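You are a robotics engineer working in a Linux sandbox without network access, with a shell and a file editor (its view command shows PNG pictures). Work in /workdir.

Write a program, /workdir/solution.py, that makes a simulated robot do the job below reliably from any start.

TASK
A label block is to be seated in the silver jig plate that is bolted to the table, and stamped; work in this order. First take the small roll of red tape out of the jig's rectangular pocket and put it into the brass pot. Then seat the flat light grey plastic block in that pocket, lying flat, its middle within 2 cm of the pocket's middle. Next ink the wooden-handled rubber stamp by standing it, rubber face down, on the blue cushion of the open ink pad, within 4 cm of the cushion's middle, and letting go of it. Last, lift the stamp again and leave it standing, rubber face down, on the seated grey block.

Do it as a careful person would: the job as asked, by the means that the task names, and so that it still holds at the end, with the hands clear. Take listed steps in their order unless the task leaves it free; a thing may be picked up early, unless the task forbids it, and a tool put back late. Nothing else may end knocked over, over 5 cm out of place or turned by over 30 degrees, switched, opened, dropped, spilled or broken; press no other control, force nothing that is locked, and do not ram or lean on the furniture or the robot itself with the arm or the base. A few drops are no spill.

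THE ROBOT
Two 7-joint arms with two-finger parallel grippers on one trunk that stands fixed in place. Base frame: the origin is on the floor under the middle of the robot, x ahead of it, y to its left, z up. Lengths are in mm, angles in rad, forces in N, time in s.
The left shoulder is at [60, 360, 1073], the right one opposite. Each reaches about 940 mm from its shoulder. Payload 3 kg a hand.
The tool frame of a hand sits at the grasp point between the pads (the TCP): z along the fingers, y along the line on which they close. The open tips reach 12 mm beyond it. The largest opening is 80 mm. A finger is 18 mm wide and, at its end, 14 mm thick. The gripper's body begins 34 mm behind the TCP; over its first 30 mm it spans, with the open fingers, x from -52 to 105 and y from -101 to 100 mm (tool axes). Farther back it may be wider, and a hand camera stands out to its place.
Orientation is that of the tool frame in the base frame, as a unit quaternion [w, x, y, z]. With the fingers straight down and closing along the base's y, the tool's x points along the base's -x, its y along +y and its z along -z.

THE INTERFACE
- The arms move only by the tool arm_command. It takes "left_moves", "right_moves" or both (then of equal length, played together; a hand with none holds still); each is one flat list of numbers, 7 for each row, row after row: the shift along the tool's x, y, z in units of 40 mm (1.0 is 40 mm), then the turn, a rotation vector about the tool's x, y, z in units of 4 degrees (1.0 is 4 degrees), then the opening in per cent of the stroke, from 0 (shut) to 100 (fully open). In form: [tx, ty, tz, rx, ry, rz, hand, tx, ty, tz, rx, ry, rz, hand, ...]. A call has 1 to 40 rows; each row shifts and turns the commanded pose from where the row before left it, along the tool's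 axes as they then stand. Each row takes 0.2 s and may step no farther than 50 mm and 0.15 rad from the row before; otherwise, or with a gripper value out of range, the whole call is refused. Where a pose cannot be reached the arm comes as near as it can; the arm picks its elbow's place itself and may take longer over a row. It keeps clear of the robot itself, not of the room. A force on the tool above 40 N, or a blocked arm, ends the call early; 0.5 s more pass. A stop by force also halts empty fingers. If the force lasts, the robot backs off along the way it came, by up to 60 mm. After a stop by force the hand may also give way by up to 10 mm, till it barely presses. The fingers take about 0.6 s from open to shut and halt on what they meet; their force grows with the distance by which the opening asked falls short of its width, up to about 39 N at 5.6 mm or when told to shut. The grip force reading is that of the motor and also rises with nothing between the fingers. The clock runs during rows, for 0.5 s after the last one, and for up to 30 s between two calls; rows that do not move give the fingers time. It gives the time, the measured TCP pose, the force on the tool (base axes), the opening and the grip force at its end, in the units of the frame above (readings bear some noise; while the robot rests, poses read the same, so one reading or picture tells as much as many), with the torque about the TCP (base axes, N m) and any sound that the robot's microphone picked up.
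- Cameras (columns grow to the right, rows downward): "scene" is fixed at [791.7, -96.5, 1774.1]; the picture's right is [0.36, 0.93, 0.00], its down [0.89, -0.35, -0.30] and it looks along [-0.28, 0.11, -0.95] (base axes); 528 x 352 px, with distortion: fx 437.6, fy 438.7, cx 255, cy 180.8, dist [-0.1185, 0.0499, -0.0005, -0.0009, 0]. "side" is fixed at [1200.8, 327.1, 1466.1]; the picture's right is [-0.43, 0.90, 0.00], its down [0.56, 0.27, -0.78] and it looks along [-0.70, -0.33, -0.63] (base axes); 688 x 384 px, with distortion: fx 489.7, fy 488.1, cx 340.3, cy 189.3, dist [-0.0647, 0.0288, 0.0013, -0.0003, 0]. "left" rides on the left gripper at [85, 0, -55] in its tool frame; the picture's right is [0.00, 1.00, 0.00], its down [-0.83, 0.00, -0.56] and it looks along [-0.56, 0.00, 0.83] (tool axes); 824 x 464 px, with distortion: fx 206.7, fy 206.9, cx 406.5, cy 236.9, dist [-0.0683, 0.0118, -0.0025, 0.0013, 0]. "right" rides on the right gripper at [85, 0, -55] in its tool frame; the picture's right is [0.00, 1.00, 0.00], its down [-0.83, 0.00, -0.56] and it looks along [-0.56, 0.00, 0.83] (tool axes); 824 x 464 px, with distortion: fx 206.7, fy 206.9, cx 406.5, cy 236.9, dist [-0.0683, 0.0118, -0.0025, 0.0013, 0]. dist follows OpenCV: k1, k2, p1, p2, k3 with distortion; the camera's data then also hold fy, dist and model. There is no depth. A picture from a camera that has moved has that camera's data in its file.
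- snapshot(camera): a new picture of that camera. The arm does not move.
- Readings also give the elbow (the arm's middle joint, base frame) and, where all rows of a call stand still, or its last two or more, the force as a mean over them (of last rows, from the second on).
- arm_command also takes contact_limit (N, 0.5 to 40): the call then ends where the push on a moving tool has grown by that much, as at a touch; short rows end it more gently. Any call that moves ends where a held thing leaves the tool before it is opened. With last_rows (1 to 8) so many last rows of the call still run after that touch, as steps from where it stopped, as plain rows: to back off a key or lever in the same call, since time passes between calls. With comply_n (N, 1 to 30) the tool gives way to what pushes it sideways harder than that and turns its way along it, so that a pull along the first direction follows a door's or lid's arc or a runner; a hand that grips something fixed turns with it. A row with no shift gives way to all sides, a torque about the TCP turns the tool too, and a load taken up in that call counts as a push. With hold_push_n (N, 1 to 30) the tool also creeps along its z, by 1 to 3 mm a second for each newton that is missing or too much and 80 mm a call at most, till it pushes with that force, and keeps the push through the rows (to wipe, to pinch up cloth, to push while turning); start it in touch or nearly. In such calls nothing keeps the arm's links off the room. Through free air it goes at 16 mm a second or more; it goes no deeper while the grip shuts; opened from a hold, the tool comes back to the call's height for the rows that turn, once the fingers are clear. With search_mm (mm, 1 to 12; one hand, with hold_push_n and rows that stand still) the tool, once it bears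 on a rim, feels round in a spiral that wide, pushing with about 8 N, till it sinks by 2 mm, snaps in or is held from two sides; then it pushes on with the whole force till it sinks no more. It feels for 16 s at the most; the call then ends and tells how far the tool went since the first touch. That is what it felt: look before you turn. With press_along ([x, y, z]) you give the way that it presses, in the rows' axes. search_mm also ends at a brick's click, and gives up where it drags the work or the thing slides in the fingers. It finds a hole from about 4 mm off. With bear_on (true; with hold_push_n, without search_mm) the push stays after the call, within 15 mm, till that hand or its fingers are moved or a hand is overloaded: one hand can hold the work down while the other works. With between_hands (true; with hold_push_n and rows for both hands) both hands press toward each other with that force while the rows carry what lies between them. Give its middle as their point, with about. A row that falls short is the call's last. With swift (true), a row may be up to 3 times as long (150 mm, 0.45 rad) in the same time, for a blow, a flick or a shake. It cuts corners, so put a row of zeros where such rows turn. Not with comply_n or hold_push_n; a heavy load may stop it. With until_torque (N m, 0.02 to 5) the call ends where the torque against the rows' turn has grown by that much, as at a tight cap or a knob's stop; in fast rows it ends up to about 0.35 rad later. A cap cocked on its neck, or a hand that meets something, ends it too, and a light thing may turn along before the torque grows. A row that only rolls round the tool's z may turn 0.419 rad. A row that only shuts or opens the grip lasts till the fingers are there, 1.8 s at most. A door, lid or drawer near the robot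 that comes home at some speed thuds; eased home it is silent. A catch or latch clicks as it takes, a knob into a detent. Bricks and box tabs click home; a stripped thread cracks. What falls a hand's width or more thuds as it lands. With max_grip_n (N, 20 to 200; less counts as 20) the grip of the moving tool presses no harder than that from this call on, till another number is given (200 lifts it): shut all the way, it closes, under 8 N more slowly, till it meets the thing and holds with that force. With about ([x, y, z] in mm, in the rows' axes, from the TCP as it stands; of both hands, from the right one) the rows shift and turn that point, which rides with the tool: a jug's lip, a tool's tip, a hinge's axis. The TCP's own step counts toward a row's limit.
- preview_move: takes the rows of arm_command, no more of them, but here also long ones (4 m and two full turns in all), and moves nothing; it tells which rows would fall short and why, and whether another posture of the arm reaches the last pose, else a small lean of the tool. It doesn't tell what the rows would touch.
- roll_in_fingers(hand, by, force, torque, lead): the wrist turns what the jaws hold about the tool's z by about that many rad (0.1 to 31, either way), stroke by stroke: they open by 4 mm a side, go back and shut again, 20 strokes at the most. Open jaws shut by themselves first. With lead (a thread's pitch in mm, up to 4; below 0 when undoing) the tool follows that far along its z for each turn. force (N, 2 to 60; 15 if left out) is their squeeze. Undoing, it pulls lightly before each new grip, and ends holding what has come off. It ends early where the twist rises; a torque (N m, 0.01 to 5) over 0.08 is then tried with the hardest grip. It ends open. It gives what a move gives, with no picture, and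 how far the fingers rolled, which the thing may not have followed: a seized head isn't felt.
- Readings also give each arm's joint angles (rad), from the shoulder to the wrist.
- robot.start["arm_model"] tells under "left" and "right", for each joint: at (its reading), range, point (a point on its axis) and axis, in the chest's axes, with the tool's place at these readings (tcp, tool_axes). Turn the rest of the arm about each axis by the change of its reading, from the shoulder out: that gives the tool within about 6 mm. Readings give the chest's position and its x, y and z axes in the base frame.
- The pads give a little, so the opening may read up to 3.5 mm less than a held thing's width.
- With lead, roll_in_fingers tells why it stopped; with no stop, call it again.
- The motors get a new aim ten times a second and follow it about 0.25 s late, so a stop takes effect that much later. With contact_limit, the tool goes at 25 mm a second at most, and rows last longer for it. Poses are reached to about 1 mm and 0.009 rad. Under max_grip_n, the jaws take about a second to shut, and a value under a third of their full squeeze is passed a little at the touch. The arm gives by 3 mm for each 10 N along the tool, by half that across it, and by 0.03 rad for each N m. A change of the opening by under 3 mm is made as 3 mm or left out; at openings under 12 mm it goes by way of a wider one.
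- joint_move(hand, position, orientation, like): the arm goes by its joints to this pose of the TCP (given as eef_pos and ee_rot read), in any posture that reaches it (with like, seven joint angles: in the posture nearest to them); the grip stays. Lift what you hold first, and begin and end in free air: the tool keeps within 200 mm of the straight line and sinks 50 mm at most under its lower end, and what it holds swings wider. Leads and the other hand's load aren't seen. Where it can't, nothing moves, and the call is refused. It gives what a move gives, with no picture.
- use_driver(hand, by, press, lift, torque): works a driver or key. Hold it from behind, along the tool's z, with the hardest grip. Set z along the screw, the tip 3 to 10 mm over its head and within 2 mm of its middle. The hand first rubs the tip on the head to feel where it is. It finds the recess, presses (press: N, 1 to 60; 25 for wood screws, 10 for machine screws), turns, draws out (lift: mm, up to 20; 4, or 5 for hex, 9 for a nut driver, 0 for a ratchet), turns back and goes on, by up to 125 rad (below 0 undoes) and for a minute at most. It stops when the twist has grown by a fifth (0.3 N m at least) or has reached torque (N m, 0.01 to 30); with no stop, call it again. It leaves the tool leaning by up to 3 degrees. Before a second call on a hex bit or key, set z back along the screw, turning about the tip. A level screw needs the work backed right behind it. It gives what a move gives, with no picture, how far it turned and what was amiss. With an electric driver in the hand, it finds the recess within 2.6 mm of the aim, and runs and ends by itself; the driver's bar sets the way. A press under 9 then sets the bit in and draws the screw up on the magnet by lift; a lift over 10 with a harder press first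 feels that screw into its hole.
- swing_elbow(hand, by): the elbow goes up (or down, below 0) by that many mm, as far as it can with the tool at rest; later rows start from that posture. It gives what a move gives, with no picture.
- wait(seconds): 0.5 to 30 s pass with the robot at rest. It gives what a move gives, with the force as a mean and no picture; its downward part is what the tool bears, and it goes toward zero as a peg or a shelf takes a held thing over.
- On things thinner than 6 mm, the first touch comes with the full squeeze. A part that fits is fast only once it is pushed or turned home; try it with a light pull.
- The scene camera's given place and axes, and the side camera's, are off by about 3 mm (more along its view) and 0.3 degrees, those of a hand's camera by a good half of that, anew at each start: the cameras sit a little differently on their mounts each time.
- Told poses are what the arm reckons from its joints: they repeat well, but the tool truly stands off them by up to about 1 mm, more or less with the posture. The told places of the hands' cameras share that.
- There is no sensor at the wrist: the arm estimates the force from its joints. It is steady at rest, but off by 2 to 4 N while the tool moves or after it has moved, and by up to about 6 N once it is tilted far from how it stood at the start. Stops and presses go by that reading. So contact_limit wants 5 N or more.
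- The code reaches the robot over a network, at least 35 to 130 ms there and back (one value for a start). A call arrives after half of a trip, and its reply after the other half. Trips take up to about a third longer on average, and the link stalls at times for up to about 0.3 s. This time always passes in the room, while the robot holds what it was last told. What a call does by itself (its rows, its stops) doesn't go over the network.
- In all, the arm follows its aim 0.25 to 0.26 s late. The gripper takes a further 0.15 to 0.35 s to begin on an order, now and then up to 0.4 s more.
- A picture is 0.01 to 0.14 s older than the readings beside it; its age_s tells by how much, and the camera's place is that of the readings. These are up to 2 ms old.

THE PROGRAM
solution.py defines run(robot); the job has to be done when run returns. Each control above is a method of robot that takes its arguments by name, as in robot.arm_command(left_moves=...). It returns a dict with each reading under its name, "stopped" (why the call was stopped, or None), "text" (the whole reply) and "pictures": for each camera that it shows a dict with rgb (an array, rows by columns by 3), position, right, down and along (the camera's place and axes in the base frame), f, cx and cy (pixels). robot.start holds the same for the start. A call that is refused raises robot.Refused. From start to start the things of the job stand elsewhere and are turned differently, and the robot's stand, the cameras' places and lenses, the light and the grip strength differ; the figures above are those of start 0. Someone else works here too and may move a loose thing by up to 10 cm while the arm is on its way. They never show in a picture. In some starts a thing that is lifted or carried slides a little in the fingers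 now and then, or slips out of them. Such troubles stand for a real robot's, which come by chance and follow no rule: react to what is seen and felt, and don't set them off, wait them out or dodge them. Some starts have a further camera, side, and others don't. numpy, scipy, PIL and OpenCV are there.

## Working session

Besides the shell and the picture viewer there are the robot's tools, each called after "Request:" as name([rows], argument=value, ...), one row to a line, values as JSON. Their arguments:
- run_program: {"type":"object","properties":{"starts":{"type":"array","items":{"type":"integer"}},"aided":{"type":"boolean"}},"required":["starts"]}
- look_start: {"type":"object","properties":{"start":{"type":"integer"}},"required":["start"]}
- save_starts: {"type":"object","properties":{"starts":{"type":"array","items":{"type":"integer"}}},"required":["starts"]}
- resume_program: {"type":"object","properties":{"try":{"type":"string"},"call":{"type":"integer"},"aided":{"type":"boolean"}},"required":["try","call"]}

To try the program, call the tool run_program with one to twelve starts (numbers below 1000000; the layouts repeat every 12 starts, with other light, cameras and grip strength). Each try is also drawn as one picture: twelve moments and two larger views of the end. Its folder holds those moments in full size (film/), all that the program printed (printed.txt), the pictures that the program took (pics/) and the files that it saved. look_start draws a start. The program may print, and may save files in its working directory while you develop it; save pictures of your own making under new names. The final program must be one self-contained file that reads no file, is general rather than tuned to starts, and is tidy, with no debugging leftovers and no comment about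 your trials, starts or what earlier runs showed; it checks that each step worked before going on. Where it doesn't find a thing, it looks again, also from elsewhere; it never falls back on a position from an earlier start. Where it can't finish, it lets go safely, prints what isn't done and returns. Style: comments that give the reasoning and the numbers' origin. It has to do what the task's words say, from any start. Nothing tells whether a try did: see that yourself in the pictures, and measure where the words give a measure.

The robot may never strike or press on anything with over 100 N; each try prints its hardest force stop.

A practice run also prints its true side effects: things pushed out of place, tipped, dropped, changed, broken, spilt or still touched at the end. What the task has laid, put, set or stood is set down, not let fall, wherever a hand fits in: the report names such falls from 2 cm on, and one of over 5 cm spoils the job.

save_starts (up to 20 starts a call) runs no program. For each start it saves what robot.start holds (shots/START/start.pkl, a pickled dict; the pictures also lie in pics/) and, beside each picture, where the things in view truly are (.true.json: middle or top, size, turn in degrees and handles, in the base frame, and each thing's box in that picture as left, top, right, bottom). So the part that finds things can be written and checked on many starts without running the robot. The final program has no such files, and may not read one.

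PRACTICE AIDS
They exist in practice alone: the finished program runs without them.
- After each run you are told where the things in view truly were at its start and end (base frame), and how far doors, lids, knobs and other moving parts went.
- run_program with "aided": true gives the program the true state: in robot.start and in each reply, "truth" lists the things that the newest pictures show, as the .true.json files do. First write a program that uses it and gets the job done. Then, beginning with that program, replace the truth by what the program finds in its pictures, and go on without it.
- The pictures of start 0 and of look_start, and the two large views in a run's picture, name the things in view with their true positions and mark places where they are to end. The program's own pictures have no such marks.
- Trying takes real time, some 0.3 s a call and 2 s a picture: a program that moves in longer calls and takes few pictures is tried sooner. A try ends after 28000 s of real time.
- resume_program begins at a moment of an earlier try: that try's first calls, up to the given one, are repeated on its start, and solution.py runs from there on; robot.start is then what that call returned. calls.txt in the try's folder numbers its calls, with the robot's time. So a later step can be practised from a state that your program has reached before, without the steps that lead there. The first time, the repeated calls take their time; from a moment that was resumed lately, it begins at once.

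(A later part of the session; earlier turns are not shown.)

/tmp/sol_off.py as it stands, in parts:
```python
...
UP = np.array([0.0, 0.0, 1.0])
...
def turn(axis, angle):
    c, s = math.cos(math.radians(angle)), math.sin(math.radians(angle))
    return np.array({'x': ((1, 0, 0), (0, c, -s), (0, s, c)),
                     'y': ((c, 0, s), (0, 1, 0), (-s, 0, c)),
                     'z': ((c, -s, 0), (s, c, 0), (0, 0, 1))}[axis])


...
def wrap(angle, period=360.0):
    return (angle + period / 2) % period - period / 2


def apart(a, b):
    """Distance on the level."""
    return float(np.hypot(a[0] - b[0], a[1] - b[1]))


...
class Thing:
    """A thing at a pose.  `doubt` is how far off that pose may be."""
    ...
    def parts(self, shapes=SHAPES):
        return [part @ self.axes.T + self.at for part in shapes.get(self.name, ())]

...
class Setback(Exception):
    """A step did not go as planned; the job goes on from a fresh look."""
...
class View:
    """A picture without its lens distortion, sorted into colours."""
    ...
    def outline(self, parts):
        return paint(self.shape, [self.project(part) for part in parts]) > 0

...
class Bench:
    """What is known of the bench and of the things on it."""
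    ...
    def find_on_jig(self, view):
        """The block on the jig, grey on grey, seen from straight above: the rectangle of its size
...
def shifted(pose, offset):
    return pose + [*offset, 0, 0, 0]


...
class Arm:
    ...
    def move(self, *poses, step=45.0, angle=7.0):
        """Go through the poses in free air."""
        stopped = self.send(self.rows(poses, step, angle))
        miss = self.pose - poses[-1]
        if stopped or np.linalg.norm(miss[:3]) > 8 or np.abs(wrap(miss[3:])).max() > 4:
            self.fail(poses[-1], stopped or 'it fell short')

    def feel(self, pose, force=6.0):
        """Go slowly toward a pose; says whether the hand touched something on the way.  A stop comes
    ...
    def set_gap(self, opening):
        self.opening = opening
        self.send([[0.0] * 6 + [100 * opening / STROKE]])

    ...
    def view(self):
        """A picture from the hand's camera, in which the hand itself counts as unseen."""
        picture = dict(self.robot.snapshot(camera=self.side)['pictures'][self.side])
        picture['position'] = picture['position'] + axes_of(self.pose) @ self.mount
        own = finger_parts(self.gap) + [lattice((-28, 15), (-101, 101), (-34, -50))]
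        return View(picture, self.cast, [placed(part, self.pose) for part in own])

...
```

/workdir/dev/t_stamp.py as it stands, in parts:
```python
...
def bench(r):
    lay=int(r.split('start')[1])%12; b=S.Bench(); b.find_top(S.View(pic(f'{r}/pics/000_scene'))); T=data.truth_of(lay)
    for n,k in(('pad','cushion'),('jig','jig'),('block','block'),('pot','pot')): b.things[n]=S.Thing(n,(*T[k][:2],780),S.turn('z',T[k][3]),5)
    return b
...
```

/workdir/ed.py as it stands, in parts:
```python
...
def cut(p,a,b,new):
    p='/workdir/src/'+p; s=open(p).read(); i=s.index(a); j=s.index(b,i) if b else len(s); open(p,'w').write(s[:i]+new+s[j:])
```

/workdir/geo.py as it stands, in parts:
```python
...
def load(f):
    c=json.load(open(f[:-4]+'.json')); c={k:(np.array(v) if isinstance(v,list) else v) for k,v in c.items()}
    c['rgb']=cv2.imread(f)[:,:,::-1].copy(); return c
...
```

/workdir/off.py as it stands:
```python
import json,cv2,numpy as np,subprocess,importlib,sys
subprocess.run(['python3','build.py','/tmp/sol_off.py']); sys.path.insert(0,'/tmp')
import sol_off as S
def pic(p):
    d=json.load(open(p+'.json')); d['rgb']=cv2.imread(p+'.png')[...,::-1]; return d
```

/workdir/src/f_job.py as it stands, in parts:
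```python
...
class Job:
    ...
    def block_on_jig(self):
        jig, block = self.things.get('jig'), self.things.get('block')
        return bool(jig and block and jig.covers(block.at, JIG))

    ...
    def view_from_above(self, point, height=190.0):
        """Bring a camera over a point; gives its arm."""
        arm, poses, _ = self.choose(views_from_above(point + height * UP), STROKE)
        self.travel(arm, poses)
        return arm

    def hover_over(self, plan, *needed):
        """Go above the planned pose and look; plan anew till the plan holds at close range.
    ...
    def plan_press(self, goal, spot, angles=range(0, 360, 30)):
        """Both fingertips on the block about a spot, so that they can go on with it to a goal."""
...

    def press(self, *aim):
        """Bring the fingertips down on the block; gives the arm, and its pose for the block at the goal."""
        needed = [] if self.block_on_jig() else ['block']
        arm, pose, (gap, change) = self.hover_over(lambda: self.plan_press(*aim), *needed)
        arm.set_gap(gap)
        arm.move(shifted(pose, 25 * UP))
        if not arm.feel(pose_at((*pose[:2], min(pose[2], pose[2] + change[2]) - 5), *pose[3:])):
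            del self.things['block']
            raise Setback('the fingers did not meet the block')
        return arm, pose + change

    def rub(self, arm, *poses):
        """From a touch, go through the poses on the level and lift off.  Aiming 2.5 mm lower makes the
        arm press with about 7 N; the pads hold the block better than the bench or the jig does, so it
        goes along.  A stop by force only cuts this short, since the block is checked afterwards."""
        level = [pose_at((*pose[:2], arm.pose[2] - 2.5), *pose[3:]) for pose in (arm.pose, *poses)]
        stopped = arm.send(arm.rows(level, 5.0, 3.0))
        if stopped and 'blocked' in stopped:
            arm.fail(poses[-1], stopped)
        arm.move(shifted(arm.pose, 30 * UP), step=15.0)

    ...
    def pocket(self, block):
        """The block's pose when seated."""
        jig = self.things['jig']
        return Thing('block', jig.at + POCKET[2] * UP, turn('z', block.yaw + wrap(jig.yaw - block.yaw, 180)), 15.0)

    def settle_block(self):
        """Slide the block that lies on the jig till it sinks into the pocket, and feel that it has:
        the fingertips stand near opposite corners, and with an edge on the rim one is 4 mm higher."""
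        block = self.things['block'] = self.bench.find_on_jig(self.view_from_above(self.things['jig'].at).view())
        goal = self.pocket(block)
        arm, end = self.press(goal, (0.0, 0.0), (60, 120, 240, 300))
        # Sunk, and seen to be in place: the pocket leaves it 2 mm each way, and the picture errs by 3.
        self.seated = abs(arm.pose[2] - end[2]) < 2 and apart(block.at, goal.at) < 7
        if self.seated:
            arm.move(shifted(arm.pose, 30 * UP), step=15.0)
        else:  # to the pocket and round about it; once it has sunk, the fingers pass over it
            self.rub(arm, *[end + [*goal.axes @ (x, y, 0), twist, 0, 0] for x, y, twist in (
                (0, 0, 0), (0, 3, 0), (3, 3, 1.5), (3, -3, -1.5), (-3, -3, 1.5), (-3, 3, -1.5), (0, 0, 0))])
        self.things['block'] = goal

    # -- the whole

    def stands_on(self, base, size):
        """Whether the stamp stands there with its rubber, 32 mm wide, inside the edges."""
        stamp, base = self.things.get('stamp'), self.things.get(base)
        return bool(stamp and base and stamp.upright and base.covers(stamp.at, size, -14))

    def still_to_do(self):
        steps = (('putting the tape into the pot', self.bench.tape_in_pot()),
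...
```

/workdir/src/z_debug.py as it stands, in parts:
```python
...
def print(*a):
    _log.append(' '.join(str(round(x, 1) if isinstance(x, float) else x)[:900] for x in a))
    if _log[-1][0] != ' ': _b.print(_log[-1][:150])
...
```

Request:
run_program(starts=[2003,3008,3001,3017,3005,3058,3023,3020,3051,3088,3052,3041], aided=true)

```text
start 2003: the program ran to its end; ended at 266 s after 151 calls; force stops 0; side effects: none; picture: runs/040_start2003/film.png
truly, at the start (base frame, mm): insulating tape middle [717.0, -239.0, 799.0], turned -150.0 degrees; brass oil pot middle [729.0, 170.0, 820.0], turned -166.0 degrees; plastic test coupon middle [647.0, -63.0, 786.0], turned -90.0 degrees; pocket of the coupon jig top [710.0, -250.0, 790.0], turned -90.0 degrees; rubber stamp middle [873.0, -9.0, 819.0], turned -127.0 degrees; ink pad top [648.0, 276.0, 794.0], turned 0.0 degrees; ink pad middle [648.0, 312.0, 788.0], turned 0.0 degrees; spindle tool middle [949.0, 323.0, 849.0], turned 43.0 degrees
truly, at the end (base frame, mm): insulating tape middle [729.0, 169.0, 814.0], turned 75.0 degrees; brass oil pot middle [729.0, 170.0, 820.0], turned -166.0 degrees; plastic test coupon middle [710.0, -249.0, 796.0], turned -91.0 degrees; pocket of the coupon jig top [710.0, -250.0, 790.0], turned -90.0 degrees; rubber stamp middle [710.0, -250.0, 841.0], turned -90.0 degrees; ink pad top [648.0, 276.0, 794.0], turned 0.0 degrees; green start button middle [640.0, -635.0, 873.0], slid to -0.0 (shut 0.0, open 5.0); red stop button middle [640.0, -700.0, 873.0], slid to -0.0 (shut 0.0, open 5.0); vacuum valve lever middle [645.0, -828.0, 889.0], turned to 0.0 degrees (shut 0.0, open 90.0)
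truly, parts that move: green start button slides from 0 (shut) to 5 (open) mm: -0 at the start, -0 to -0 on the way, -0 at the end; red stop button slides from 0 (shut) to 5 (open) mm: -0 at the start, -0 to -0 on the way, -0 at the end; vacuum valve lever turns from 0 (shut) to 90 (open) degrees: 0 at the start, 0 to 0 on the way, 0 at the end; speed dial turns from 0 (shut) to 270 (open) degrees: 90 at the start, 90 to 90 on the way, 90 at the end; spindle shaft turns from 0 (shut) to 360 (open) degrees: 0 at the start, 0 to 0 on the way, 0 at the end
All done.
END t 265.7 calls 151 cpu 34

start 3008: the program ran to its end; ended at 1507 s after 817 calls; force stops 7, the hardest at 40 N; side effects: none; picture: runs/040_start3008/film.png
truly, at the start (base frame, mm): insulating tape middle [648.0, -246.0, 799.0], turned 135.0 degrees; brass oil pot middle [670.0, 100.0, 820.0], turned -90.0 degrees; plastic test coupon middle [597.0, -47.0, 786.0], turned -90.0 degrees; pocket of the coupon jig top [660.0, -250.0, 790.0], turned -90.0 degrees; rubber stamp middle [854.0, 10.0, 819.0], turned 4.0 degrees; ink pad top [696.0, 220.0, 794.0], turned 30.0 degrees; ink pad middle [678.0, 251.0, 788.0], turned 30.0 degrees; spindle tool middle [899.0, 323.0, 849.0], turned 43.0 degrees; green start button middle [590.0, -635.0, 873.0], slid to -0.0 (shut 0.0, open 5.0)
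truly, at the end (base frame, mm): insulating tape middle [668.0, 98.0, 814.0], turned 31.0 degrees; brass oil pot middle [670.0, 100.0, 820.0], turned -90.0 degrees; plastic test coupon middle [660.0, -251.0, 796.0], turned -90.0 degrees; pocket of the coupon jig top [660.0, -250.0, 790.0], turned -90.0 degrees; rubber stamp middle [854.0, 10.0, 819.0], turned 4.0 degrees; ink pad top [696.0, 220.0, 794.0], turned 30.0 degrees; green start button middle [590.0, -635.0, 873.0], slid to -0.0 (shut 0.0, open 5.0); red stop button middle [590.0, -700.0, 873.0], slid to -0.0 (shut 0.0, open 5.0); vacuum valve lever middle [595.0, -828.0, 889.0], turned to 0.0 degrees (shut 0.0, open 90.0)
truly, parts that move: green start button slides from 0 (shut) to 5 (open) mm: -0 at the start, -0 to -0 on the way, -0 at the end; red stop button slides from 0 (shut) to 5 (open) mm: -0 at the start, -0 to -0 on the way, -0 at the end; vacuum valve lever turns from 0 (shut) to 90 (open) degrees: 0 at the start, 0 to 0 on the way, 0 at the end; speed dial turns from 0 (shut) to 270 (open) degrees: 90 at the start, 90 to 90 on the way, 90 at the end
Not done: seating the block in the jig; inking the stamp; standing the stamp on the block.
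END t 1506.8 calls 817 cpu 156

start 3001: the program ran to its end; ended at 235 s after 138 calls; force stops 0; side effects: none; picture: runs/040_start3001/film.png
truly, at the start (base frame, mm): insulating tape middle [664.0, -252.0, 799.0], turned -23.0 degrees; brass oil pot middle [814.0, 12.0, 820.0], turned -179.0 degrees; plastic test coupon middle [586.0, 109.0, 786.0], turned -90.0 degrees; pocket of the coupon jig top [660.0, -250.0, 790.0], turned -90.0 degrees; rubber stamp middle [737.0, 157.0, 819.0], turned -64.0 degrees; ink pad top [620.0, 313.0, 794.0], turned -172.0 degrees; ink pad middle [625.0, 277.0, 788.0], turned -172.0 degrees; spindle tool middle [899.0, 323.0, 849.0], turned 43.0 degrees
truly, at the end (base frame, mm): insulating tape middle [813.0, 10.0, 814.0], turned 29.0 degrees; brass oil pot middle [812.0, 9.0, 820.0], turned -180.0 degrees; plastic test coupon middle [662.0, -251.0, 796.0], turned -90.0 degrees; pocket of the coupon jig top [660.0, -250.0, 790.0], turned -90.0 degrees; rubber stamp middle [659.0, -251.0, 841.0], turned -93.0 degrees; ink pad top [620.0, 313.0, 794.0], turned -172.0 degrees; green start button middle [590.0, -635.0, 873.0], slid to -0.0 (shut 0.0, open 5.0); red stop button middle [590.0, -700.0, 873.0], slid to -0.0 (shut 0.0, open 5.0); vacuum valve lever middle [595.0, -828.0, 889.0], turned to 0.0 degrees (shut 0.0, open 90.0)
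truly, parts that move: green start button slides from 0 (shut) to 5 (open) mm: -0 at the start, -0 to -0 on the way, -0 at the end; red stop button slides from 0 (shut) to 5 (open) mm: -0 at the start, -0 to -0 on the way, -0 at the end; vacuum valve lever turns from 0 (shut) to 90 (open) degrees: 0 at the start, 0 to 0 on the way, 0 at the end; speed dial turns from 0 (shut) to 270 (open) degrees: 90 at the start, 90 to 90 on the way, 90 at the end; spindle shaft turns from 0 (shut) to 360 (open) degrees: 0 at the start, 0 to 0 on the way, 0 at the end
All done.
END t 235.4 calls 138 cpu 34

start 3017: the program ran to its end; ended at 238 s after 138 calls; force stops 0; side effects: none; picture: runs/040_start3017/film.png
truly, at the start (base frame, mm): insulating tape middle [256.0, -609.0, 799.0], turned 52.0 degrees; brass oil pot middle [531.0, -472.0, 820.0], turned -46.0 degrees; plastic test coupon middle [353.0, -408.0, 786.0], turned -135.0 degrees; pocket of the coupon jig top [255.0, -608.0, 790.0], turned -135.0 degrees; rubber stamp middle [612.0, -522.0, 819.0], turned -61.0 degrees; ink pad top [560.0, -189.0, 794.0], turned -159.0 degrees; ink pad middle [573.0, -223.0, 788.0], turned -159.0 degrees
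truly, at the end (base frame, mm): insulating tape middle [529.0, -469.0, 814.0], turned -75.0 degrees; brass oil pot middle [530.0, -472.0, 820.0], turned -46.0 degrees; plastic test coupon middle [253.0, -607.0, 796.0], turned 45.0 degrees; pocket of the coupon jig top [255.0, -608.0, 790.0], turned -135.0 degrees; rubber stamp middle [255.0, -607.0, 841.0], turned 41.0 degrees; ink pad top [560.0, -189.0, 794.0], turned -159.0 degrees; green start button middle [-67.0, -831.0, 873.0], slid to -0.0 (shut 0.0, open 5.0); speed dial middle [0.0, -948.0, 874.0], turned to 90.0 degrees (shut 0.0, open 270.0); red stop button middle [-113.0, -877.0, 873.0], slid to -0.0 (shut 0.0, open 5.0); vacuum pump switch middle [-99.0, -1047.0, 877.0], turned to 0.0 degrees (shut 0.0, open 90.0); vacuum valve lever middle [-200.0, -971.0, 889.0], turned to 0.0 degrees (shut 0.0, open 90.0)
truly, parts that move: green start button slides from 0 (shut) to 5 (open) mm: -0 at the start, -0 to -0 on the way, -0 at the end; speed dial turns from 0 (shut) to 270 (open) degrees: 90 at the start, 90 to 90 on the way, 90 at the end; red stop button slides from 0 (shut) to 5 (open) mm: -0 at the start, -0 to -0 on the way, -0 at the end; vacuum pump switch turns from 0 (shut) to 90 (open) degrees: 0 at the start, 0 to 0 on the way, 0 at the end; vacuum valve lever turns from 0 (shut) to 90 (open) degrees: 0 at the start, 0 to 0 on the way, 0 at the end; spindle shaft turns from 0 (shut) to 360 (open) degrees: 0 at the start, 0 to 0 on the way, 0 at the end
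All done.
END t 237.4 calls 138 cpu 32

start 3005: the program ran to its end; ended at 262 s after 172 calls; force stops 0; side effects: none; picture: runs/040_start3005/film.png
truly, at the start (base frame, mm): insulating tape middle [256.0, -609.0, 799.0], turned 52.0 degrees; brass oil pot middle [531.0, -472.0, 820.0], turned -46.0 degrees; plastic test coupon middle [353.0, -408.0, 786.0], turned -135.0 degrees; pocket of the coupon jig top [255.0, -608.0, 790.0], turned -135.0 degrees; rubber stamp middle [612.0, -522.0, 819.0], turned -61.0 degrees; ink pad top [560.0, -189.0, 794.0], turned -159.0 degrees; green start button middle [-67.0, -831.0, 873.0], slid to -0.0 (shut 0.0, open 5.0); speed dial middle [0.0, -948.0, 874.0], turned to 90.0 degrees (shut 0.0, open 270.0); red stop button middle [-113.0, -877.0, 873.0], slid to -0.0 (shut 0.0, open 5.0); vacuum pump switch middle [-99.0, -1047.0, 877.0], turned to 0.0 degrees (shut 0.0, open 90.0); spindle plug middle [68.0, -823.0, 700.0], turned 135.0 degrees; vacuum valve lever middle [-200.0, -971.0, 889.0], turned to 0.0 degrees (shut 0.0, open 90.0); ink pad middle [573.0, -223.0, 788.0], turned -159.0 degrees
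truly, at the end (base frame, mm): insulating tape middle [533.0, -469.0, 814.0], turned -75.0 degrees; brass oil pot middle [531.0, -472.0, 820.0], turned -46.0 degrees; plastic test coupon middle [254.0, -607.0, 796.0], turned 45.0 degrees; pocket of the coupon jig top [255.0, -608.0, 790.0], turned -135.0 degrees; rubber stamp middle [255.0, -608.0, 841.0], turned 44.0 degrees; ink pad top [560.0, -189.0, 794.0], turned -159.0 degrees; green start button middle [-67.0, -831.0, 873.0], slid to -0.0 (shut 0.0, open 5.0); speed dial middle [0.0, -948.0, 874.0], turned to 90.0 degrees (shut 0.0, open 270.0); red stop button middle [-113.0, -877.0, 873.0], slid to -0.0 (shut 0.0, open 5.0); vacuum pump switch middle [-99.0, -1047.0, 877.0], turned to 0.0 degrees (shut 0.0, open 90.0); vacuum valve lever middle [-200.0, -971.0, 889.0], turned to 0.0 degrees (shut 0.0, open 90.0)
truly, parts that move: green start button slides from 0 (shut) to 5 (open) mm: -0 at the start, -0 to -0 on the way, -0 at the end; speed dial turns from 0 (shut) to 270 (open) degrees: 90 at the start, 90 to 90 on the way, 90 at the end; red stop button slides from 0 (shut) to 5 (open) mm: -0 at the start, -0 to -0 on the way, -0 at the end; vacuum pump switch turns from 0 (shut) to 90 (open) degrees: 0 at the start, 0 to 0 on the way, 0 at the end; vacuum valve lever turns from 0 (shut) to 90 (open) degrees: 0 at the start, 0 to 0 on the way, 0 at the end; spindle shaft turns from 0 (shut) to 360 (open) degrees: 0 at the start, 0 to 0 on the way, 0 at the end
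All done.
END t 262.0 calls 172 cpu 41

start 3058: the program ran to its end; ended at 282 s after 162 calls; force stops 0; side effects: none; picture: runs/040_start3058/film.png
truly, at the start (base frame, mm): insulating tape middle [660.0, -231.0, 799.0], turned -90.0 degrees; brass oil pot middle [634.0, 80.0, 820.0], turned -131.0 degrees; plastic test coupon middle [612.0, -76.0, 786.0], turned -90.0 degrees; pocket of the coupon jig top [660.0, -250.0, 790.0], turned -90.0 degrees; rubber stamp middle [871.0, 18.0, 819.0], turned -155.0 degrees; ink pad top [661.0, 350.0, 794.0], turned -159.0 degrees; ink pad middle [674.0, 316.0, 788.0], turned -159.0 degrees
truly, at the end (base frame, mm): insulating tape middle [636.0, 79.0, 814.0], turned -150.0 degrees; brass oil pot middle [634.0, 79.0, 820.0], turned -130.0 degrees; plastic test coupon middle [662.0, -250.0, 796.0], turned -90.0 degrees; pocket of the coupon jig top [660.0, -250.0, 790.0], turned -90.0 degrees; rubber stamp middle [661.0, -253.0, 841.0], turned -91.0 degrees; ink pad top [661.0, 350.0, 794.0], turned -159.0 degrees; green start button middle [590.0, -635.0, 873.0], slid to -0.0 (shut 0.0, open 5.0); red stop button middle [590.0, -700.0, 873.0], slid to -0.0 (shut 0.0, open 5.0); vacuum valve lever middle [595.0, -828.0, 889.0], turned to 0.0 degrees (shut 0.0, open 90.0)
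truly, parts that move: green start button slides from 0 (shut) to 5 (open) mm: -0 at the start, -0 to -0 on the way, -0 at the end; red stop button slides from 0 (shut) to 5 (open) mm: -0 at the start, -0 to -0 on the way, -0 at the end; vacuum valve lever turns from 0 (shut) to 90 (open) degrees: 0 at the start, 0 to 0 on the way, 0 at the end; speed dial turns from 0 (shut) to 270 (open) degrees: 90 at the start, 90 to 90 on the way, 90 at the end; spindle shaft turns from 0 (shut) to 360 (open) degrees: 0 at the start, 0 to 0 on the way, 0 at the end
A setback: the left arm refused: it found no way there; nothing moved.
All done.
END t 281.9 calls 161 cpu 42

start 3023: the program ran to its end; ended at 276 s after 157 calls; force stops 0; side effects: none; picture: runs/040_start3023/film.png
truly, at the start (base frame, mm): insulating tape middle [717.0, -239.0, 799.0], turned -150.0 degrees; brass oil pot middle [729.0, 170.0, 820.0], turned -166.0 degrees; plastic test coupon middle [647.0, -63.0, 786.0], turned -90.0 degrees; pocket of the coupon jig top [710.0, -250.0, 790.0], turned -90.0 degrees; rubber stamp middle [873.0, -9.0, 819.0], turned -127.0 degrees; ink pad top [648.0, 276.0, 794.0], turned 0.0 degrees; ink pad middle [648.0, 312.0, 788.0], turned 0.0 degrees; green start button middle [640.0, -635.0, 873.0], slid to -0.0 (shut 0.0, open 5.0); spindle tool middle [949.0, 323.0, 849.0], turned 43.0 degrees
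truly, at the end (base frame, mm): insulating tape middle [731.0, 172.0, 814.0], turned 60.0 degrees; brass oil pot middle [729.0, 170.0, 820.0], turned -166.0 degrees; plastic test coupon middle [712.0, -249.0, 796.0], turned -90.0 degrees; pocket of the coupon jig top [710.0, -250.0, 790.0], turned -90.0 degrees; rubber stamp middle [710.0, -248.0, 841.0], turned -95.0 degrees; ink pad top [648.0, 276.0, 794.0], turned 0.0 degrees; green start button middle [640.0, -635.0, 873.0], slid to -0.0 (shut 0.0, open 5.0); red stop button middle [640.0, -700.0, 873.0], slid to -0.0 (shut 0.0, open 5.0); vacuum valve lever middle [645.0, -828.0, 889.0], turned to 0.0 degrees (shut 0.0, open 90.0)
truly, parts that move: green start button slides from 0 (shut) to 5 (open) mm: -0 at the start, -0 to -0 on the way, -0 at the end; red stop button slides from 0 (shut) to 5 (open) mm: -0 at the start, -0 to -0 on the way, -0 at the end; vacuum valve lever turns from 0 (shut) to 90 (open) degrees: 0 at the start, 0 to 0 on the way, 0 at the end; speed dial turns from 0 (shut) to 270 (open) degrees: 90 at the start, 90 to 90 on the way, 90 at the end; spindle shaft turns from 0 (shut) to 360 (open) degrees: 0 at the start, 0 to 0 on the way, 0 at the end
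All done.
END t 276.0 calls 157 cpu 36

start 3020: the program ran to its end; ended at 224 s after 139 calls; force stops 0; side effects: none; picture: runs/040_start3020/film.png
truly, at the start (base frame, mm): insulating tape middle [648.0, -246.0, 799.0], turned 135.0 degrees; brass oil pot middle [670.0, 100.0, 820.0], turned -90.0 degrees; plastic test coupon middle [597.0, -47.0, 786.0], turned -90.0 degrees; pocket of the coupon jig top [660.0, -250.0, 790.0], turned -90.0 degrees; rubber stamp middle [854.0, 10.0, 819.0], turned 4.0 degrees; ink pad top [696.0, 220.0, 794.0], turned 30.0 degrees; ink pad middle [678.0, 251.0, 788.0], turned 30.0 degrees; spindle tool middle [899.0, 323.0, 849.0], turned 43.0 degrees; green start button middle [590.0, -635.0, 873.0], slid to -0.0 (shut 0.0, open 5.0)
truly, at the end (base frame, mm): insulating tape middle [673.0, 99.0, 815.0], turned 31.0 degrees; brass oil pot middle [670.0, 100.0, 820.0], turned -90.0 degrees; plastic test coupon middle [662.0, -250.0, 796.0], turned -90.0 degrees; pocket of the coupon jig top [660.0, -250.0, 790.0], turned -90.0 degrees; rubber stamp middle [657.0, -251.0, 841.0], turned 90.0 degrees; ink pad top [696.0, 220.0, 794.0], turned 30.0 degrees; green start button middle [590.0, -635.0, 873.0], slid to -0.0 (shut 0.0, open 5.0); red stop button middle [590.0, -700.0, 873.0], slid to -0.0 (shut 0.0, open 5.0); vacuum valve lever middle [595.0, -828.0, 889.0], turned to 0.0 degrees (shut 0.0, open 90.0)
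truly, parts that move: green start button slides from 0 (shut) to 5 (open) mm: -0 at the start, -0 to -0 on the way, -0 at the end; red stop button slides from 0 (shut) to 5 (open) mm: -0 at the start, -0 to -0 on the way, -0 at the end; vacuum valve lever turns from 0 (shut) to 90 (open) degrees: 0 at the start, 0 to 0 on the way, 0 at the end; speed dial turns from 0 (shut) to 270 (open) degrees: 90 at the start, 90 to 90 on the way, 90 at the end; spindle shaft turns from 0 (shut) to 360 (open) degrees: 0 at the start, 0 to 0 on the way, 0 at the end
All done.
END t 223.5 calls 139 cpu 31

start 3051: the program ran to its end; ended at 264 s after 149 calls; force stops 0; side effects: none; picture: runs/040_start3051/film.png
truly, at the start (base frame, mm): insulating tape middle [609.0, -232.0, 799.0], turned -128.0 degrees; brass oil pot middle [665.0, 80.0, 820.0], turned -81.0 degrees; plastic test coupon middle [575.0, -56.0, 786.0], turned -90.0 degrees; pocket of the coupon jig top [610.0, -250.0, 790.0], turned -90.0 degrees; rubber stamp middle [773.0, 39.0, 819.0], turned -109.0 degrees; ink pad top [517.0, 211.0, 794.0], turned -87.0 degrees; ink pad middle [553.0, 213.0, 788.0], turned -87.0 degrees; spindle tool middle [849.0, 323.0, 849.0], turned 43.0 degrees
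truly, at the end (base frame, mm): insulating tape middle [664.0, 79.0, 815.0], turned -150.0 degrees; brass oil pot middle [665.0, 80.0, 820.0], turned -81.0 degrees; plastic test coupon middle [612.0, -251.0, 796.0], turned -90.0 degrees; pocket of the coupon jig top [610.0, -250.0, 790.0], turned -90.0 degrees; rubber stamp middle [611.0, -251.0, 841.0], turned -92.0 degrees; ink pad top [517.0, 211.0, 794.0], turned -87.0 degrees; green start button middle [540.0, -635.0, 873.0], slid to -0.0 (shut 0.0, open 5.0); red stop button middle [540.0, -700.0, 873.0], slid to -0.0 (shut 0.0, open 5.0); vacuum valve lever middle [545.0, -828.0, 889.0], turned to 0.0 degrees (shut 0.0, open 90.0); speed dial middle [670.0, -670.0, 874.0], turned to 90.0 degrees (shut 0.0, open 270.0)
truly, parts that move: green start button slides from 0 (shut) to 5 (open) mm: -0 at the start, -0 to -0 on the way, -0 at the end; red stop button slides from 0 (shut) to 5 (open) mm: -0 at the start, -0 to -0 on the way, -0 at the end; vacuum valve lever turns from 0 (shut) to 90 (open) degrees: 0 at the start, 0 to 0 on the way, 0 at the end; speed dial turns from 0 (shut) to 270 (open) degrees: 90 at the start, 90 to 90 on the way, 90 at the end
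All done.
END t 263.5 calls 149 cpu 36

start 3088: the program ran to its end; ended at 265 s after 142 calls; force stops 0; side effects: none; picture: runs/040_start3088/film.png
truly, at the start (base frame, mm): insulating tape middle [702.0, -226.0, 799.0], turned 136.0 degrees; brass oil pot middle [745.0, 197.0, 820.0], turned 11.0 degrees; plastic test coupon middle [668.0, 33.0, 786.0], turned -90.0 degrees; pocket of the coupon jig top [710.0, -200.0, 790.0], turned -90.0 degrees; rubber stamp middle [887.0, -9.0, 819.0], turned 52.0 degrees; ink pad top [712.0, 307.0, 794.0], turned 9.0 degrees; ink pad middle [706.0, 343.0, 788.0], turned 9.0 degrees; green start button middle [640.0, -585.0, 873.0], slid to -0.0 (shut 0.0, open 5.0)
truly, at the end (base frame, mm): insulating tape middle [748.0, 198.0, 815.0], turned 0.0 degrees; brass oil pot middle [745.0, 197.0, 820.0], turned 11.0 degrees; plastic test coupon middle [712.0, -201.0, 796.0], turned -90.0 degrees; pocket of the coupon jig top [710.0, -200.0, 790.0], turned -90.0 degrees; rubber stamp middle [708.0, -201.0, 841.0], turned 83.0 degrees; ink pad top [712.0, 307.0, 794.0], turned 9.0 degrees; red stop button middle [640.0, -650.0, 873.0], slid to -0.0 (shut 0.0, open 5.0); green start button middle [640.0, -585.0, 873.0], slid to -0.0 (shut 0.0, open 5.0); vacuum valve lever middle [645.0, -778.0, 889.0], turned to 0.0 degrees (shut 0.0, open 90.0)
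truly, parts that move: green start button slides from 0 (shut) to 5 (open) mm: -0 at the start, -0 to -0 on the way, -0 at the end; red stop button slides from 0 (shut) to 5 (open) mm: -0 at the start, -0 to -0 on the way, -0 at the end; vacuum valve lever turns from 0 (shut) to 90 (open) degrees: 0 at the start, 0 to 0 on the way, 0 at the end; speed dial turns from 0 (shut) to 270 (open) degrees: 90 at the start, 90 to 90 on the way, 90 at the end; spindle shaft turns from 0 (shut) to 360 (open) degrees: 0 at the start, 0 to 0 on the way, 0 at the end
All done.
END t 264.8 calls 142 cpu 34

start 3052: the program ran to its end; ended at 303 s after 177 calls; force stops 0; side effects: none; picture: runs/040_start3052/film.png
truly, at the start (base frame, mm): insulating tape middle [702.0, -226.0, 799.0], turned 136.0 degrees; brass oil pot middle [745.0, 197.0, 820.0], turned 11.0 degrees; plastic test coupon middle [668.0, 33.0, 786.0], turned -90.0 degrees; pocket of the coupon jig top [710.0, -200.0, 790.0], turned -90.0 degrees; rubber stamp middle [887.0, -9.0, 819.0], turned 52.0 degrees; ink pad top [712.0, 307.0, 794.0], turned 9.0 degrees; ink pad middle [706.0, 343.0, 788.0], turned 9.0 degrees; green start button middle [640.0, -585.0, 873.0], slid to -0.0 (shut 0.0, open 5.0)
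truly, at the end (base frame, mm): insulating tape middle [743.0, 197.0, 815.0], turned -15.0 degrees; brass oil pot middle [745.0, 197.0, 820.0], turned 11.0 degrees; plastic test coupon middle [712.0, -199.0, 796.0], turned -90.0 degrees; pocket of the coupon jig top [710.0, -200.0, 790.0], turned -90.0 degrees; rubber stamp middle [706.0, -201.0, 841.0], turned 88.0 degrees; ink pad top [712.0, 307.0, 794.0], turned 9.0 degrees; red stop button middle [640.0, -650.0, 873.0], slid to -0.0 (shut 0.0, open 5.0); green start button middle [640.0, -585.0, 873.0], slid to -0.0 (shut 0.0, open 5.0); vacuum valve lever middle [645.0, -778.0, 889.0], turned to 0.0 degrees (shut 0.0, open 90.0)
truly, parts that move: green start button slides from 0 (shut) to 5 (open) mm: -0 at the start, -0 to -0 on the way, -0 at the end; red stop button slides from 0 (shut) to 5 (open) mm: -0 at the start, -0 to -0 on the way, -0 at the end; vacuum valve lever turns from 0 (shut) to 90 (open) degrees: 0 at the start, 0 to 0 on the way, 0 at the end; speed dial turns from 0 (shut) to 270 (open) degrees: 90 at the start, 90 to 90 on the way, 90 at the end; spindle shaft turns from 0 (shut) to 360 (open) degrees: 0 at the start, 0 to 0 on the way, 0 at the end
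All done.
END t 302.6 calls 177 cpu 41

start 3041: the program ran to its end; ended at 298 s after 172 calls; force stops 0; side effects: none; picture: runs/040_start3041/film.png
truly, at the start (base frame, mm): insulating tape middle [256.0, -609.0, 799.0], turned 52.0 degrees; brass oil pot middle [531.0, -472.0, 820.0], turned -46.0 degrees; plastic test coupon middle [353.0, -408.0, 786.0], turned -135.0 degrees; pocket of the coupon jig top [255.0, -608.0, 790.0], turned -135.0 degrees; rubber stamp middle [612.0, -522.0, 819.0], turned -61.0 degrees; ink pad top [560.0, -189.0, 794.0], turned -159.0 degrees; green start button middle [-67.0, -831.0, 873.0], slid to -0.0 (shut 0.0, open 5.0); speed dial middle [0.0, -948.0, 874.0], turned to 90.0 degrees (shut 0.0, open 270.0); red stop button middle [-113.0, -877.0, 873.0], slid to -0.0 (shut 0.0, open 5.0); ink pad middle [573.0, -223.0, 788.0], turned -159.0 degrees; vacuum pump switch middle [-99.0, -1047.0, 877.0], turned to 0.0 degrees (shut 0.0, open 90.0); vacuum valve lever middle [-200.0, -971.0, 889.0], turned to 0.0 degrees (shut 0.0, open 90.0)
truly, at the end (base frame, mm): insulating tape middle [531.0, -473.0, 814.0], turned 0.0 degrees; brass oil pot middle [531.0, -472.0, 820.0], turned -46.0 degrees; plastic test coupon middle [253.0, -607.0, 796.0], turned 45.0 degrees; pocket of the coupon jig top [255.0, -608.0, 790.0], turned -135.0 degrees; rubber stamp middle [254.0, -608.0, 841.0], turned -165.0 degrees; ink pad top [560.0, -189.0, 794.0], turned -159.0 degrees; green start button middle [-67.0, -831.0, 873.0], slid to -0.0 (shut 0.0, open 5.0); speed dial middle [0.0, -948.0, 874.0], turned to 90.0 degrees (shut 0.0, open 270.0); red stop button middle [-113.0, -877.0, 873.0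], slid to -0.0 (shut 0.0, open 5.0); vacuum pump switch middle [-99.0, -1047.0, 877.0], turned to 0.0 degrees (shut 0.0, open 90.0); vacuum valve lever middle [-200.0, -971.0, 889.0], turned to 0.0 degrees (shut 0.0, open 90.0)
truly, parts that move: green start button slides from 0 (shut) to 5 (open) mm: -0 at the start, -0 to -0 on the way, -0 at the end; speed dial turns from 0 (shut) to 270 (open) degrees: 90 at the start, 90 to 90 on the way, 90 at the end; red stop button slides from 0 (shut) to 5 (open) mm: -0 at the start, -0 to -0 on the way, -0 at the end; vacuum pump switch turns from 0 (shut) to 90 (open) degrees: 0 at the start, 0 to 0 on the way, 0 at the end; vacuum valve lever turns from 0 (shut) to 90 (open) degrees: 0 at the start, 0 to 0 on the way, 0 at the end; spindle shaft turns from 0 (shut) to 360 (open) degrees: 0 at the start, 0 to 0 on the way, 0 at the end
A setback: the stamp slipped out of the fingers.
All done.
END t 297.7 calls 172 cpu 39
```

```bash
cd /workdir; grep -n -A22 "> lay" runs/040_start3008/log.txt | cut -c1-170 | head -50; grep "on jig" runs/040_start3008/log.txt | head -20; grep STOP runs/040_start3008/log.txt | grep -v "push on" | cut -c1-150| head -5; cat dev/t_two.py
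```

```text
50:  > lay [93] t=147 right [ 650.3 -250.6  845.9   89.9    0.    45. ]
51-    touch [96] short by [ 0.1 -0.2  6.1]
52-  > settle_block [103] t=163
53-      hop right off 2
54-      true block [ 662. -250.  796.] yaw -90 tilt 0  [108]
55-    on jig [38. -0.] -88.5 err [-2.7 37.4]
56-  > press [108] t=170 [ 659.2 -250.6  790. ] -90.1
57-    see[111]
58-    touch [115] short by [ 0.2 -0.1  5.5]
59-    rub dz 0.5 by [ -0.3 -37.9  88.5]
60-  > settle_block [117] t=190
61-      true block [ 660. -251.  796.] yaw -89 tilt 0  [120]
62-    on jig [-40.  -1.] -90.0 err [  0.1 -39.6]
63-  > press [120] t=192 [ 659.2 -250.6  790. ] 89.9
64-    see[123]
65-    touch [127] short by [0.5 0.2 5.4]
66-    rub dz 0.4 by [ -1.4  39.8 -89.9]
67-      STOP 128 stopped in row 23 (right hand): the force on the tool passed its limit at 40 N (the readings are from after the stop); the commanded pose is now the mea
68-  > settle_block [129] t=208
69-      true block [ 662. -248.  796.] yaw -90 tilt 0  [132]
70-    on jig [39. -0.] -90.0 err [-2.7 36.4]
71-  > press [132] t=211 [ 659.2 -250.6  790. ] 89.9
72-    see[135]
    on jig [38. -0.] -88.5 err [-2.7 37.4]
    on jig [-40.  -1.] -90.0 err [  0.1 -39.6]
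    on jig [39. -0.] -90.0 err [-2.7 36.4]
    on jig [41. -1.] -90.0 err [ 1.3 40.4]
    on jig [41. -1.] -90.0 err [-0.7 40.4]
    on jig [41. -0.] -90.0 err [-0.7 40.4]
    on jig [39. -0.] -90.0 err [-1.7 38.4]
    on jig [42.  0.] -90.0 err [-1.7 41.4]
    on jig [40. -0.] -90.0 err [-1.7 39.4]
    on jig [40. -1.] -90.0 err [ 0.3 40.4]
    on jig [41. -0.] -90.0 err [-0.7 39.4]
    on jig [42.  0.] -90.0 err [-0.7 40.4]
    on jig [42.  0.] -90.0 err [-1.7 41.4]
    on jig [40. -0.] -90.0 err [-0.7 39.4]
    on jig [39. -0.] -90.0 err [-1.7 38.4]
    on jig [39. -1.] -90.0 err [ 0.3 38.4]
    on jig [39. -0.] -90.0 err [ 0.3 38.4]
    on jig [41. -0.] -90.0 err [-1.7 40.4]
    on jig [39. -0.] -90.0 err [-1.7 38.4]
    on jig [41. -0.] -90.0 err [-1.7 40.4]
      STOP 128 stopped in row 23 (right hand): the force on the tool passed its limit at 40 N (the readings are from after the stop); the commanded po
      STOP 401 stopped in row 23 (right hand): the force on the tool passed its limit at 40 N (the readings are from after the stop); the commanded po
      STOP 413 stopped in row 8 (right hand): the force on the tool passed its limit at 40 N (the readings are from after the stop); the commanded pos
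      STOP 451 stopped in row 36 (right hand): the force on the tool passed its limit at 40 N (the readings are from after the stop); the commanded po
      STOP 463 stopped in row 40 (right hand): the force on the tool passed its limit at 40 N (the readings are from after the stop); the commanded po
import sys; sys.path.insert(0,'/workdir/dev')
from t_stamp import *
out=[]
for a in sys.argv[1:]:
    r,ns=a.split(':'); ns=[int(x) for x in ns.split(',')]
    for n,f,cam,arm,p,T in run('runs/'+r):
        if n in ns: print(f); im=np.asarray(p['rgb']); out.append(cv2.resize(im,(824,int(824*im.shape[0]/im.shape[1])),interpolation=cv2.INTER_CUBIC))
cv2.imwrite('/tmp/a.png',np.vstack(out)[...,::-1])
```

```bash
cd /workdir; ls runs/040_start3008/pics | grep png | sed -n 18,30p | tr '\n' ' '; cat dev/t_jig.py; python3 - <<'E'
import pickle,glob,cv2,numpy as np
P=pickle.load(open('runs/040_start3008/pics.pkl','rb')); fs=[f for f in sorted(glob.glob('runs/040_start3008/pics/*.png')) if '/000_' not in f]
ims=[cv2.imread(f) for (n,*_),f in zip(P,fs) if n in(108,111)]
cv2.imwrite('/tmp/a.png',np.vstack(ims))
E
```

```text
062_right.png 066_right.png 069_right.png 073_right.png 079_right.png 085_right.png 089_right.png 095_right.png 100_right.png 132_right.png 135_right.png 146_right.png 149_right.png import sys,pickle,time; sys.path.insert(0,'/workdir')
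from off import *
np.set_printoptions(precision=1,suppress=True)
for f in sys.argv[1:]:
  for p,pose,gap,jat,jyaw,t in pickle.load(open(f,'rb')):
    v=S.View(p); c=np.array(t['centre']); R=S.turn('z',jyaw)
    if S.apart(v.at,jat)>30: continue
    b=S.Bench(); b.things['jig']=S.Thing('jig',jat,R); t0=time.time()
    th=b.find_on_jig(v)
    print((c-jat)@R, round(S.wrap(t['yaw']-jyaw,180),1), t['tilt'],' found',((th.at-jat)@R)[:2],'err',((th.at-c)@R)[:2],round(S.wrap(th.yaw-t['yaw'],180),1),round(getattr(b,'dbg',0),2),round(time.time()-t0,1))
```

View /tmp/a.png

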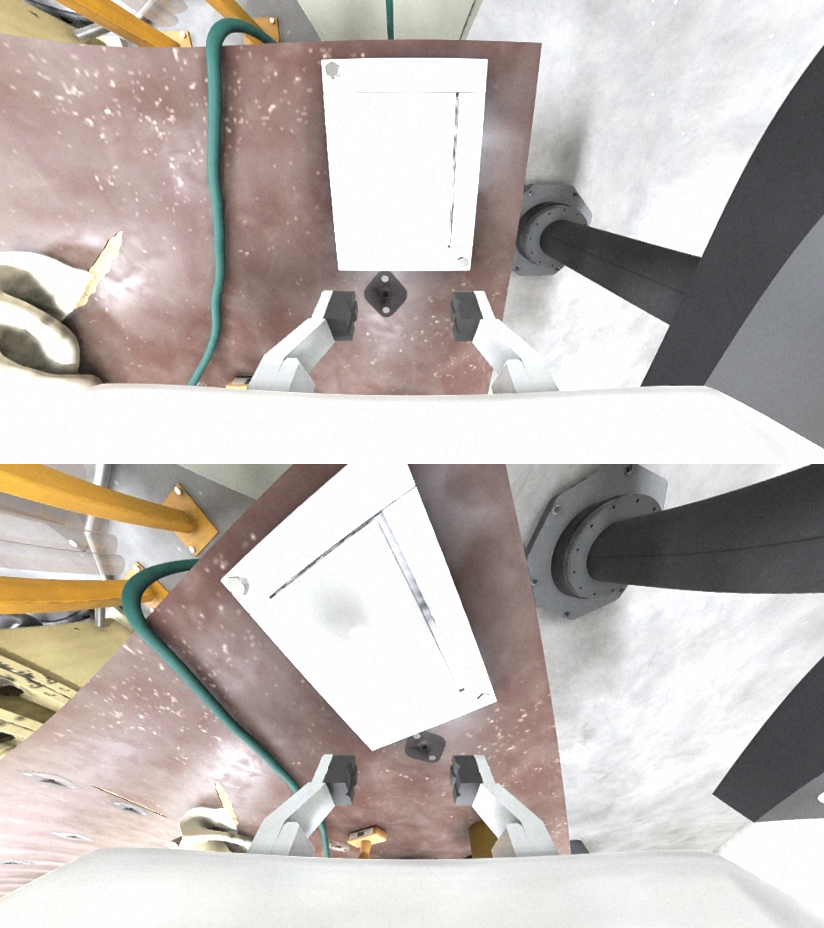

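```bash
cd /workdir; python3 - <<'E'
import glob,re,numpy as np
rows=[]
for f in sorted(glob.glob('runs/0[2-4]*/log.txt')):
    if '040_start3008' in f: continue
    L=open(f).read().split('\n'); blk=None; st=0; jig=None
    for l in L:
        m=re.match(r'\s+true block \[(.*)\] yaw (\S+) tilt (\S+)',l)
        if m: blk=(np.array(m[1].split(),float),float(m[3]))
        m=re.match(r'\s+true jig \[(.*)\]',l)
        if m: jig=np.array(m[1].split(),float)
        if '> settle_block' in l: st=1
        elif st and 'on jig' in l: seen=l.strip()
        elif st and 'touch' in l and blk is not None:
            z=float(re.search(r'short by \[(.*)\]',l)[1].split()[2]); rows.append((f[5:-8],z-5,blk[0]-jig,blk[1],seen)); st=0
seat=[r for r in rows if r[2][2]<6.6 and r[3]<1]; un=[r for r in rows if not(r[2][2]<6.6 and r[3]<1)]
z=np.array([r[1] for r in seat]); print(len(seat),z.mean().round(2),z.std().round(2),np.sort(z)[:4].round(1),np.sort(z)[-6:].round(1))
for r in un: print(r[0],round(r[1],1),*r[2:])
E
ls runs/*/*.pkl | grep -v "calls.pkl\|pics.pkl" | head -20
```

```text
runs/013_start0/joints.pkl
runs/015_start5/jig.pkl
runs/015_start7/jig.pkl
runs/020_start0/jig.pkl
runs/020_start7/jig.pkl
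runs/020_start9/jig.pklTraceback (most recent call last):
  File "<stdin>", line 10, in <module>
ValueError: could not convert string to float: '790.]'
```

```bash
cd /workdir; cat > dev/t_touch.py <<'E'
import glob,re,numpy as np
rows=[]
for f in sorted(glob.glob('runs/0[2-9]*/log.txt')):
    if '040_start3008' in f: continue
    L=open(f).read().split('\n'); blk=None; st=0; jig=None; seen=''
    for l in L:
        m=re.match(r'\s+true block \[(.*?)\] yaw (\S+) tilt (\S+)',l)
        if m: blk=(np.array(m[1].split(),float),float(m[3]))
        m=re.match(r'\s+true jig \[(.*?)\]',l)
        if m: jig=np.array(m[1].split(),float)
        if '> settle_block' in l: st=1
        elif st and 'on jig' in l: seen=l.strip()
        elif st and 'touch' in l and blk is not None:
            z=float(re.search(r'short by \[(.*?)\]',l)[1].split()[2]); rows.append((f[5:-8],z-5,blk[0]-jig,blk[1],seen)); st=0
seat=[r for r in rows if r[2][2]<6.6 and r[3]<1]; un=[r for r in rows if not(r[2][2]<6.6 and r[3]<1)]
z=np.array([r[1] for r in seat]); print(len(seat),z.mean().round(2),z.std().round(2),np.sort(z)[:4].round(1),np.sort(z)[-6:].round(1))
for r in un: print(r[0],round(r[1],1),*r[2:])
E
python3 dev/t_touch.py
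```

```text
91 0.29 0.26 [-0.4 -0.4 -0.3 -0.3] [0.7 0.7 0.7 0.9 1.  1. ]
021_start5 4.0 [0. 3. 8.] 2.0 on jig [5. 5.] 0.0 err [0.1 4. ]
025_start33 4.9 [2. 2. 9.] 2.0 on jig [-0. -3.] 0.0 err [ 1.6 -1.9]
040_start2003 5.6 [16.  0.  9.] 4.0 on jig [ -1.6 -17. ] 1.5 err [ 0.9 -1.3]
040_start3005 4.9 [-16.  15.   9.] 5.0 on jig [ 2. 21.] 0.0 err [3.4 0.8]
040_start3052 5.1 [2. 2. 9.] 2.0 on jig [-1. -3.] 0.0 err [ 1.2 -2.5]
```

```bash
cd /workdir; cat > /tmp/e.py <<'E'
import sys; sys.path.insert(0,'/workdir')
from ed import sub, cut
cut('f_job.py',"    def press(self, *aim):","    def rub(self",'''    def probe(self, *aim):
        """Bring the fingertips down to where the block's top is thought to be, and 5 mm lower.
        Gives the arm, its pose for the block at the goal, and whether it has touched."""
        needed = [] if self.block_on_jig() else ['block']
        arm, pose, (gap, change) = self.hover_over(lambda: self.plan_press(*aim), *needed)
        arm.set_gap(gap)
        arm.move(shifted(pose, 25 * UP))
        return arm, pose + change, arm.feel(shifted(pose, (min(change[2], 0) - 5) * UP))

    def press(self, *aim):
        arm, end, touched = self.probe(*aim)
        if not touched:
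            del self.things['block']
            raise Setback('the fingers did not meet the block')
        return arm, end

''')
cut('f_job.py',"    def settle_block(self):","    # -- the whole",'''    def settle_block(self):
        """Feel whether the block has sunk into the pocket; if not, see where it lies and slide it there.

        The fingertips stand near opposite corners of the pocket.  While an edge of the block is
        on the rim, one of them is 3 to 5 mm higher; a touch tells the height to 1 mm.
        """
        corners = (0.0, 0.0), (60, 120, 240, 300)
        for _ in range(3):
            goal = self.things['block'] = self.pocket(self.things['block'])
            arm, end, _ = self.probe(goal, *corners)
            self.seated = abs(arm.pose[2] - end[2]) < 1.8
            arm.move(shifted(arm.pose, 30 * UP), step=15.0)
            if self.seated:
                return
            self.things['block'] = self.bench.find_on_jig(self.view_from_above(goal.at).view())
            goal = self.pocket(self.things['block'])
            arm, end = self.press(goal, *corners)
            # To the pocket and round about it, by the picture's error; once it has sunk, the fingers pass over it.
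            self.rub(arm, *[end + [*goal.axes @ (x, y, 0), twist, 0, 0] for x, y, twist in (
                (0, 0, 0), (0, 3, 0), (3, 3, 1.5), (3, -3, -1.5), (-3, -3, 1.5), (-3, 3, -1.5), (0, 0, 0))])
        raise Setback('the block does not sink into the pocket')

''')
E
python3 /tmp/e.py
cat > dev/t_jig2.py <<'E'
import sys,pickle,time,glob,re; sys.path.insert(0,'/workdir')
from off import *
np.set_printoptions(precision=1,suppress=True)
cases=[]
for f in glob.glob('runs/*/jig.pkl'):
    for p,pose,gap,jat,jyaw,t in pickle.load(open(f,'rb')):
        if S.apart(p['position'],jat)<30: cases.append((f[5:-8],p,jat,jyaw,t))
for r in glob.glob('runs/040_*')+['runs/021_start5','runs/025_start33']:
    ns=[int(m) for m in re.findall(r'> press \[(\d+)\] t=\d+ \[[^\]]* 790',open(r+'/log.txt').read())][:3]
    try: P=pickle.load(open(r+'/pics.pkl','rb'))
    except: continue
    fs=[f[:-4] for f in sorted(glob.glob(r+'/pics/*.png')) if '/000_' not in f]
    for (n,cam,pos,T),f in zip(P,fs):
        if n in ns and T['jig'] and T['block']: cases.append((r[5:],pic(f),np.array(T['jig']['top'])-[0,0,10],T['jig']['yaw'],T['block']))
print(len(cases))
def go(gain,find):
    bad=[]
    for name,p,jat,jyaw,t in cases:
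        q=dict(p); v=S.View(q,np.zeros(2)); 
        if gain:
            m=v.outline(S.Thing('jig',jat,S.turn('z',jyaw)).parts()); g=gain*255/np.median(v.light[m])
            q['rgb']=np.clip(p['rgb']*max(g,1.),0,255); v=S.View(q,np.zeros(2))
        b=S.Bench(); b.things['jig']=S.Thing('jig',jat,S.turn('z',jyaw)); th=find(b,v); c=np.array(t['centre'])
        e=S.apart(th.at,c); y=S.wrap(th.yaw-t['yaw'],180)
        if e>7 or abs(y)>4: bad.append(f"{name} true{((c-jat)@S.turn('z',jyaw))[:2]} {S.wrap(t['yaw']-jyaw,180):.0f} err {e:.0f} {y:.0f}")
    print('gain',gain,len(bad),*bad[:6],sep=' | ')
if __name__=='__main__':
    for g in(0,1.15,1.4): go(g,S.Bench.find_on_jig)
E
time python3 dev/t_jig2.py
```

```text
48
gain | 0 | 8 | 020_start9 true[363.1  58.5] -0 err 369 0 | 020_start7 true[186.6  71.9] 0 err 182 88 | 015_start7 true[186.5  71.8] 0 err 200 -0 | 015_start5 true[209.4  73.5] -0 err 205 0 | 020_start0 true[187.5  31.9] 0 err 190 -0 | 040_start3008 true[0. 2.] 0 err 38 -90
gain | 1.15 | 47 | 020_start9 true[363.1  58.5] -0 err 352 -90 | 020_start9 true[  3.8 -15.1] -0 err 54 -90 | 020_start9 true[ 0.8 -1.1] -0 err 38 -90 | 020_start9 true[ 1.8 -1.1] -0 err 37 -88 | 020_start9 true[-1.2 -5.1] -0 err 41 -90 | 020_start9 true[15.8 -2.1] 1 err 21 -89
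gain | 1.4 | 48 | 020_start9 true[363.1  58.5] -0 err 327 -90 | 020_start9 true[  3.8 -15.1] -0 err 54 -90 | 020_start9 true[ 0.8 -1.1] -0 err 37 -90 | 020_start9 true[ 1.8 -1.1] -0 err 37 -90 | 020_start9 true[-1.2 -5.1] -0 err 41 -90 | 020_start9 true[15.8 -2.1] 1 err 22 89
real	3m34.416s
user	3m33.271s
sys	0m0.591s
```

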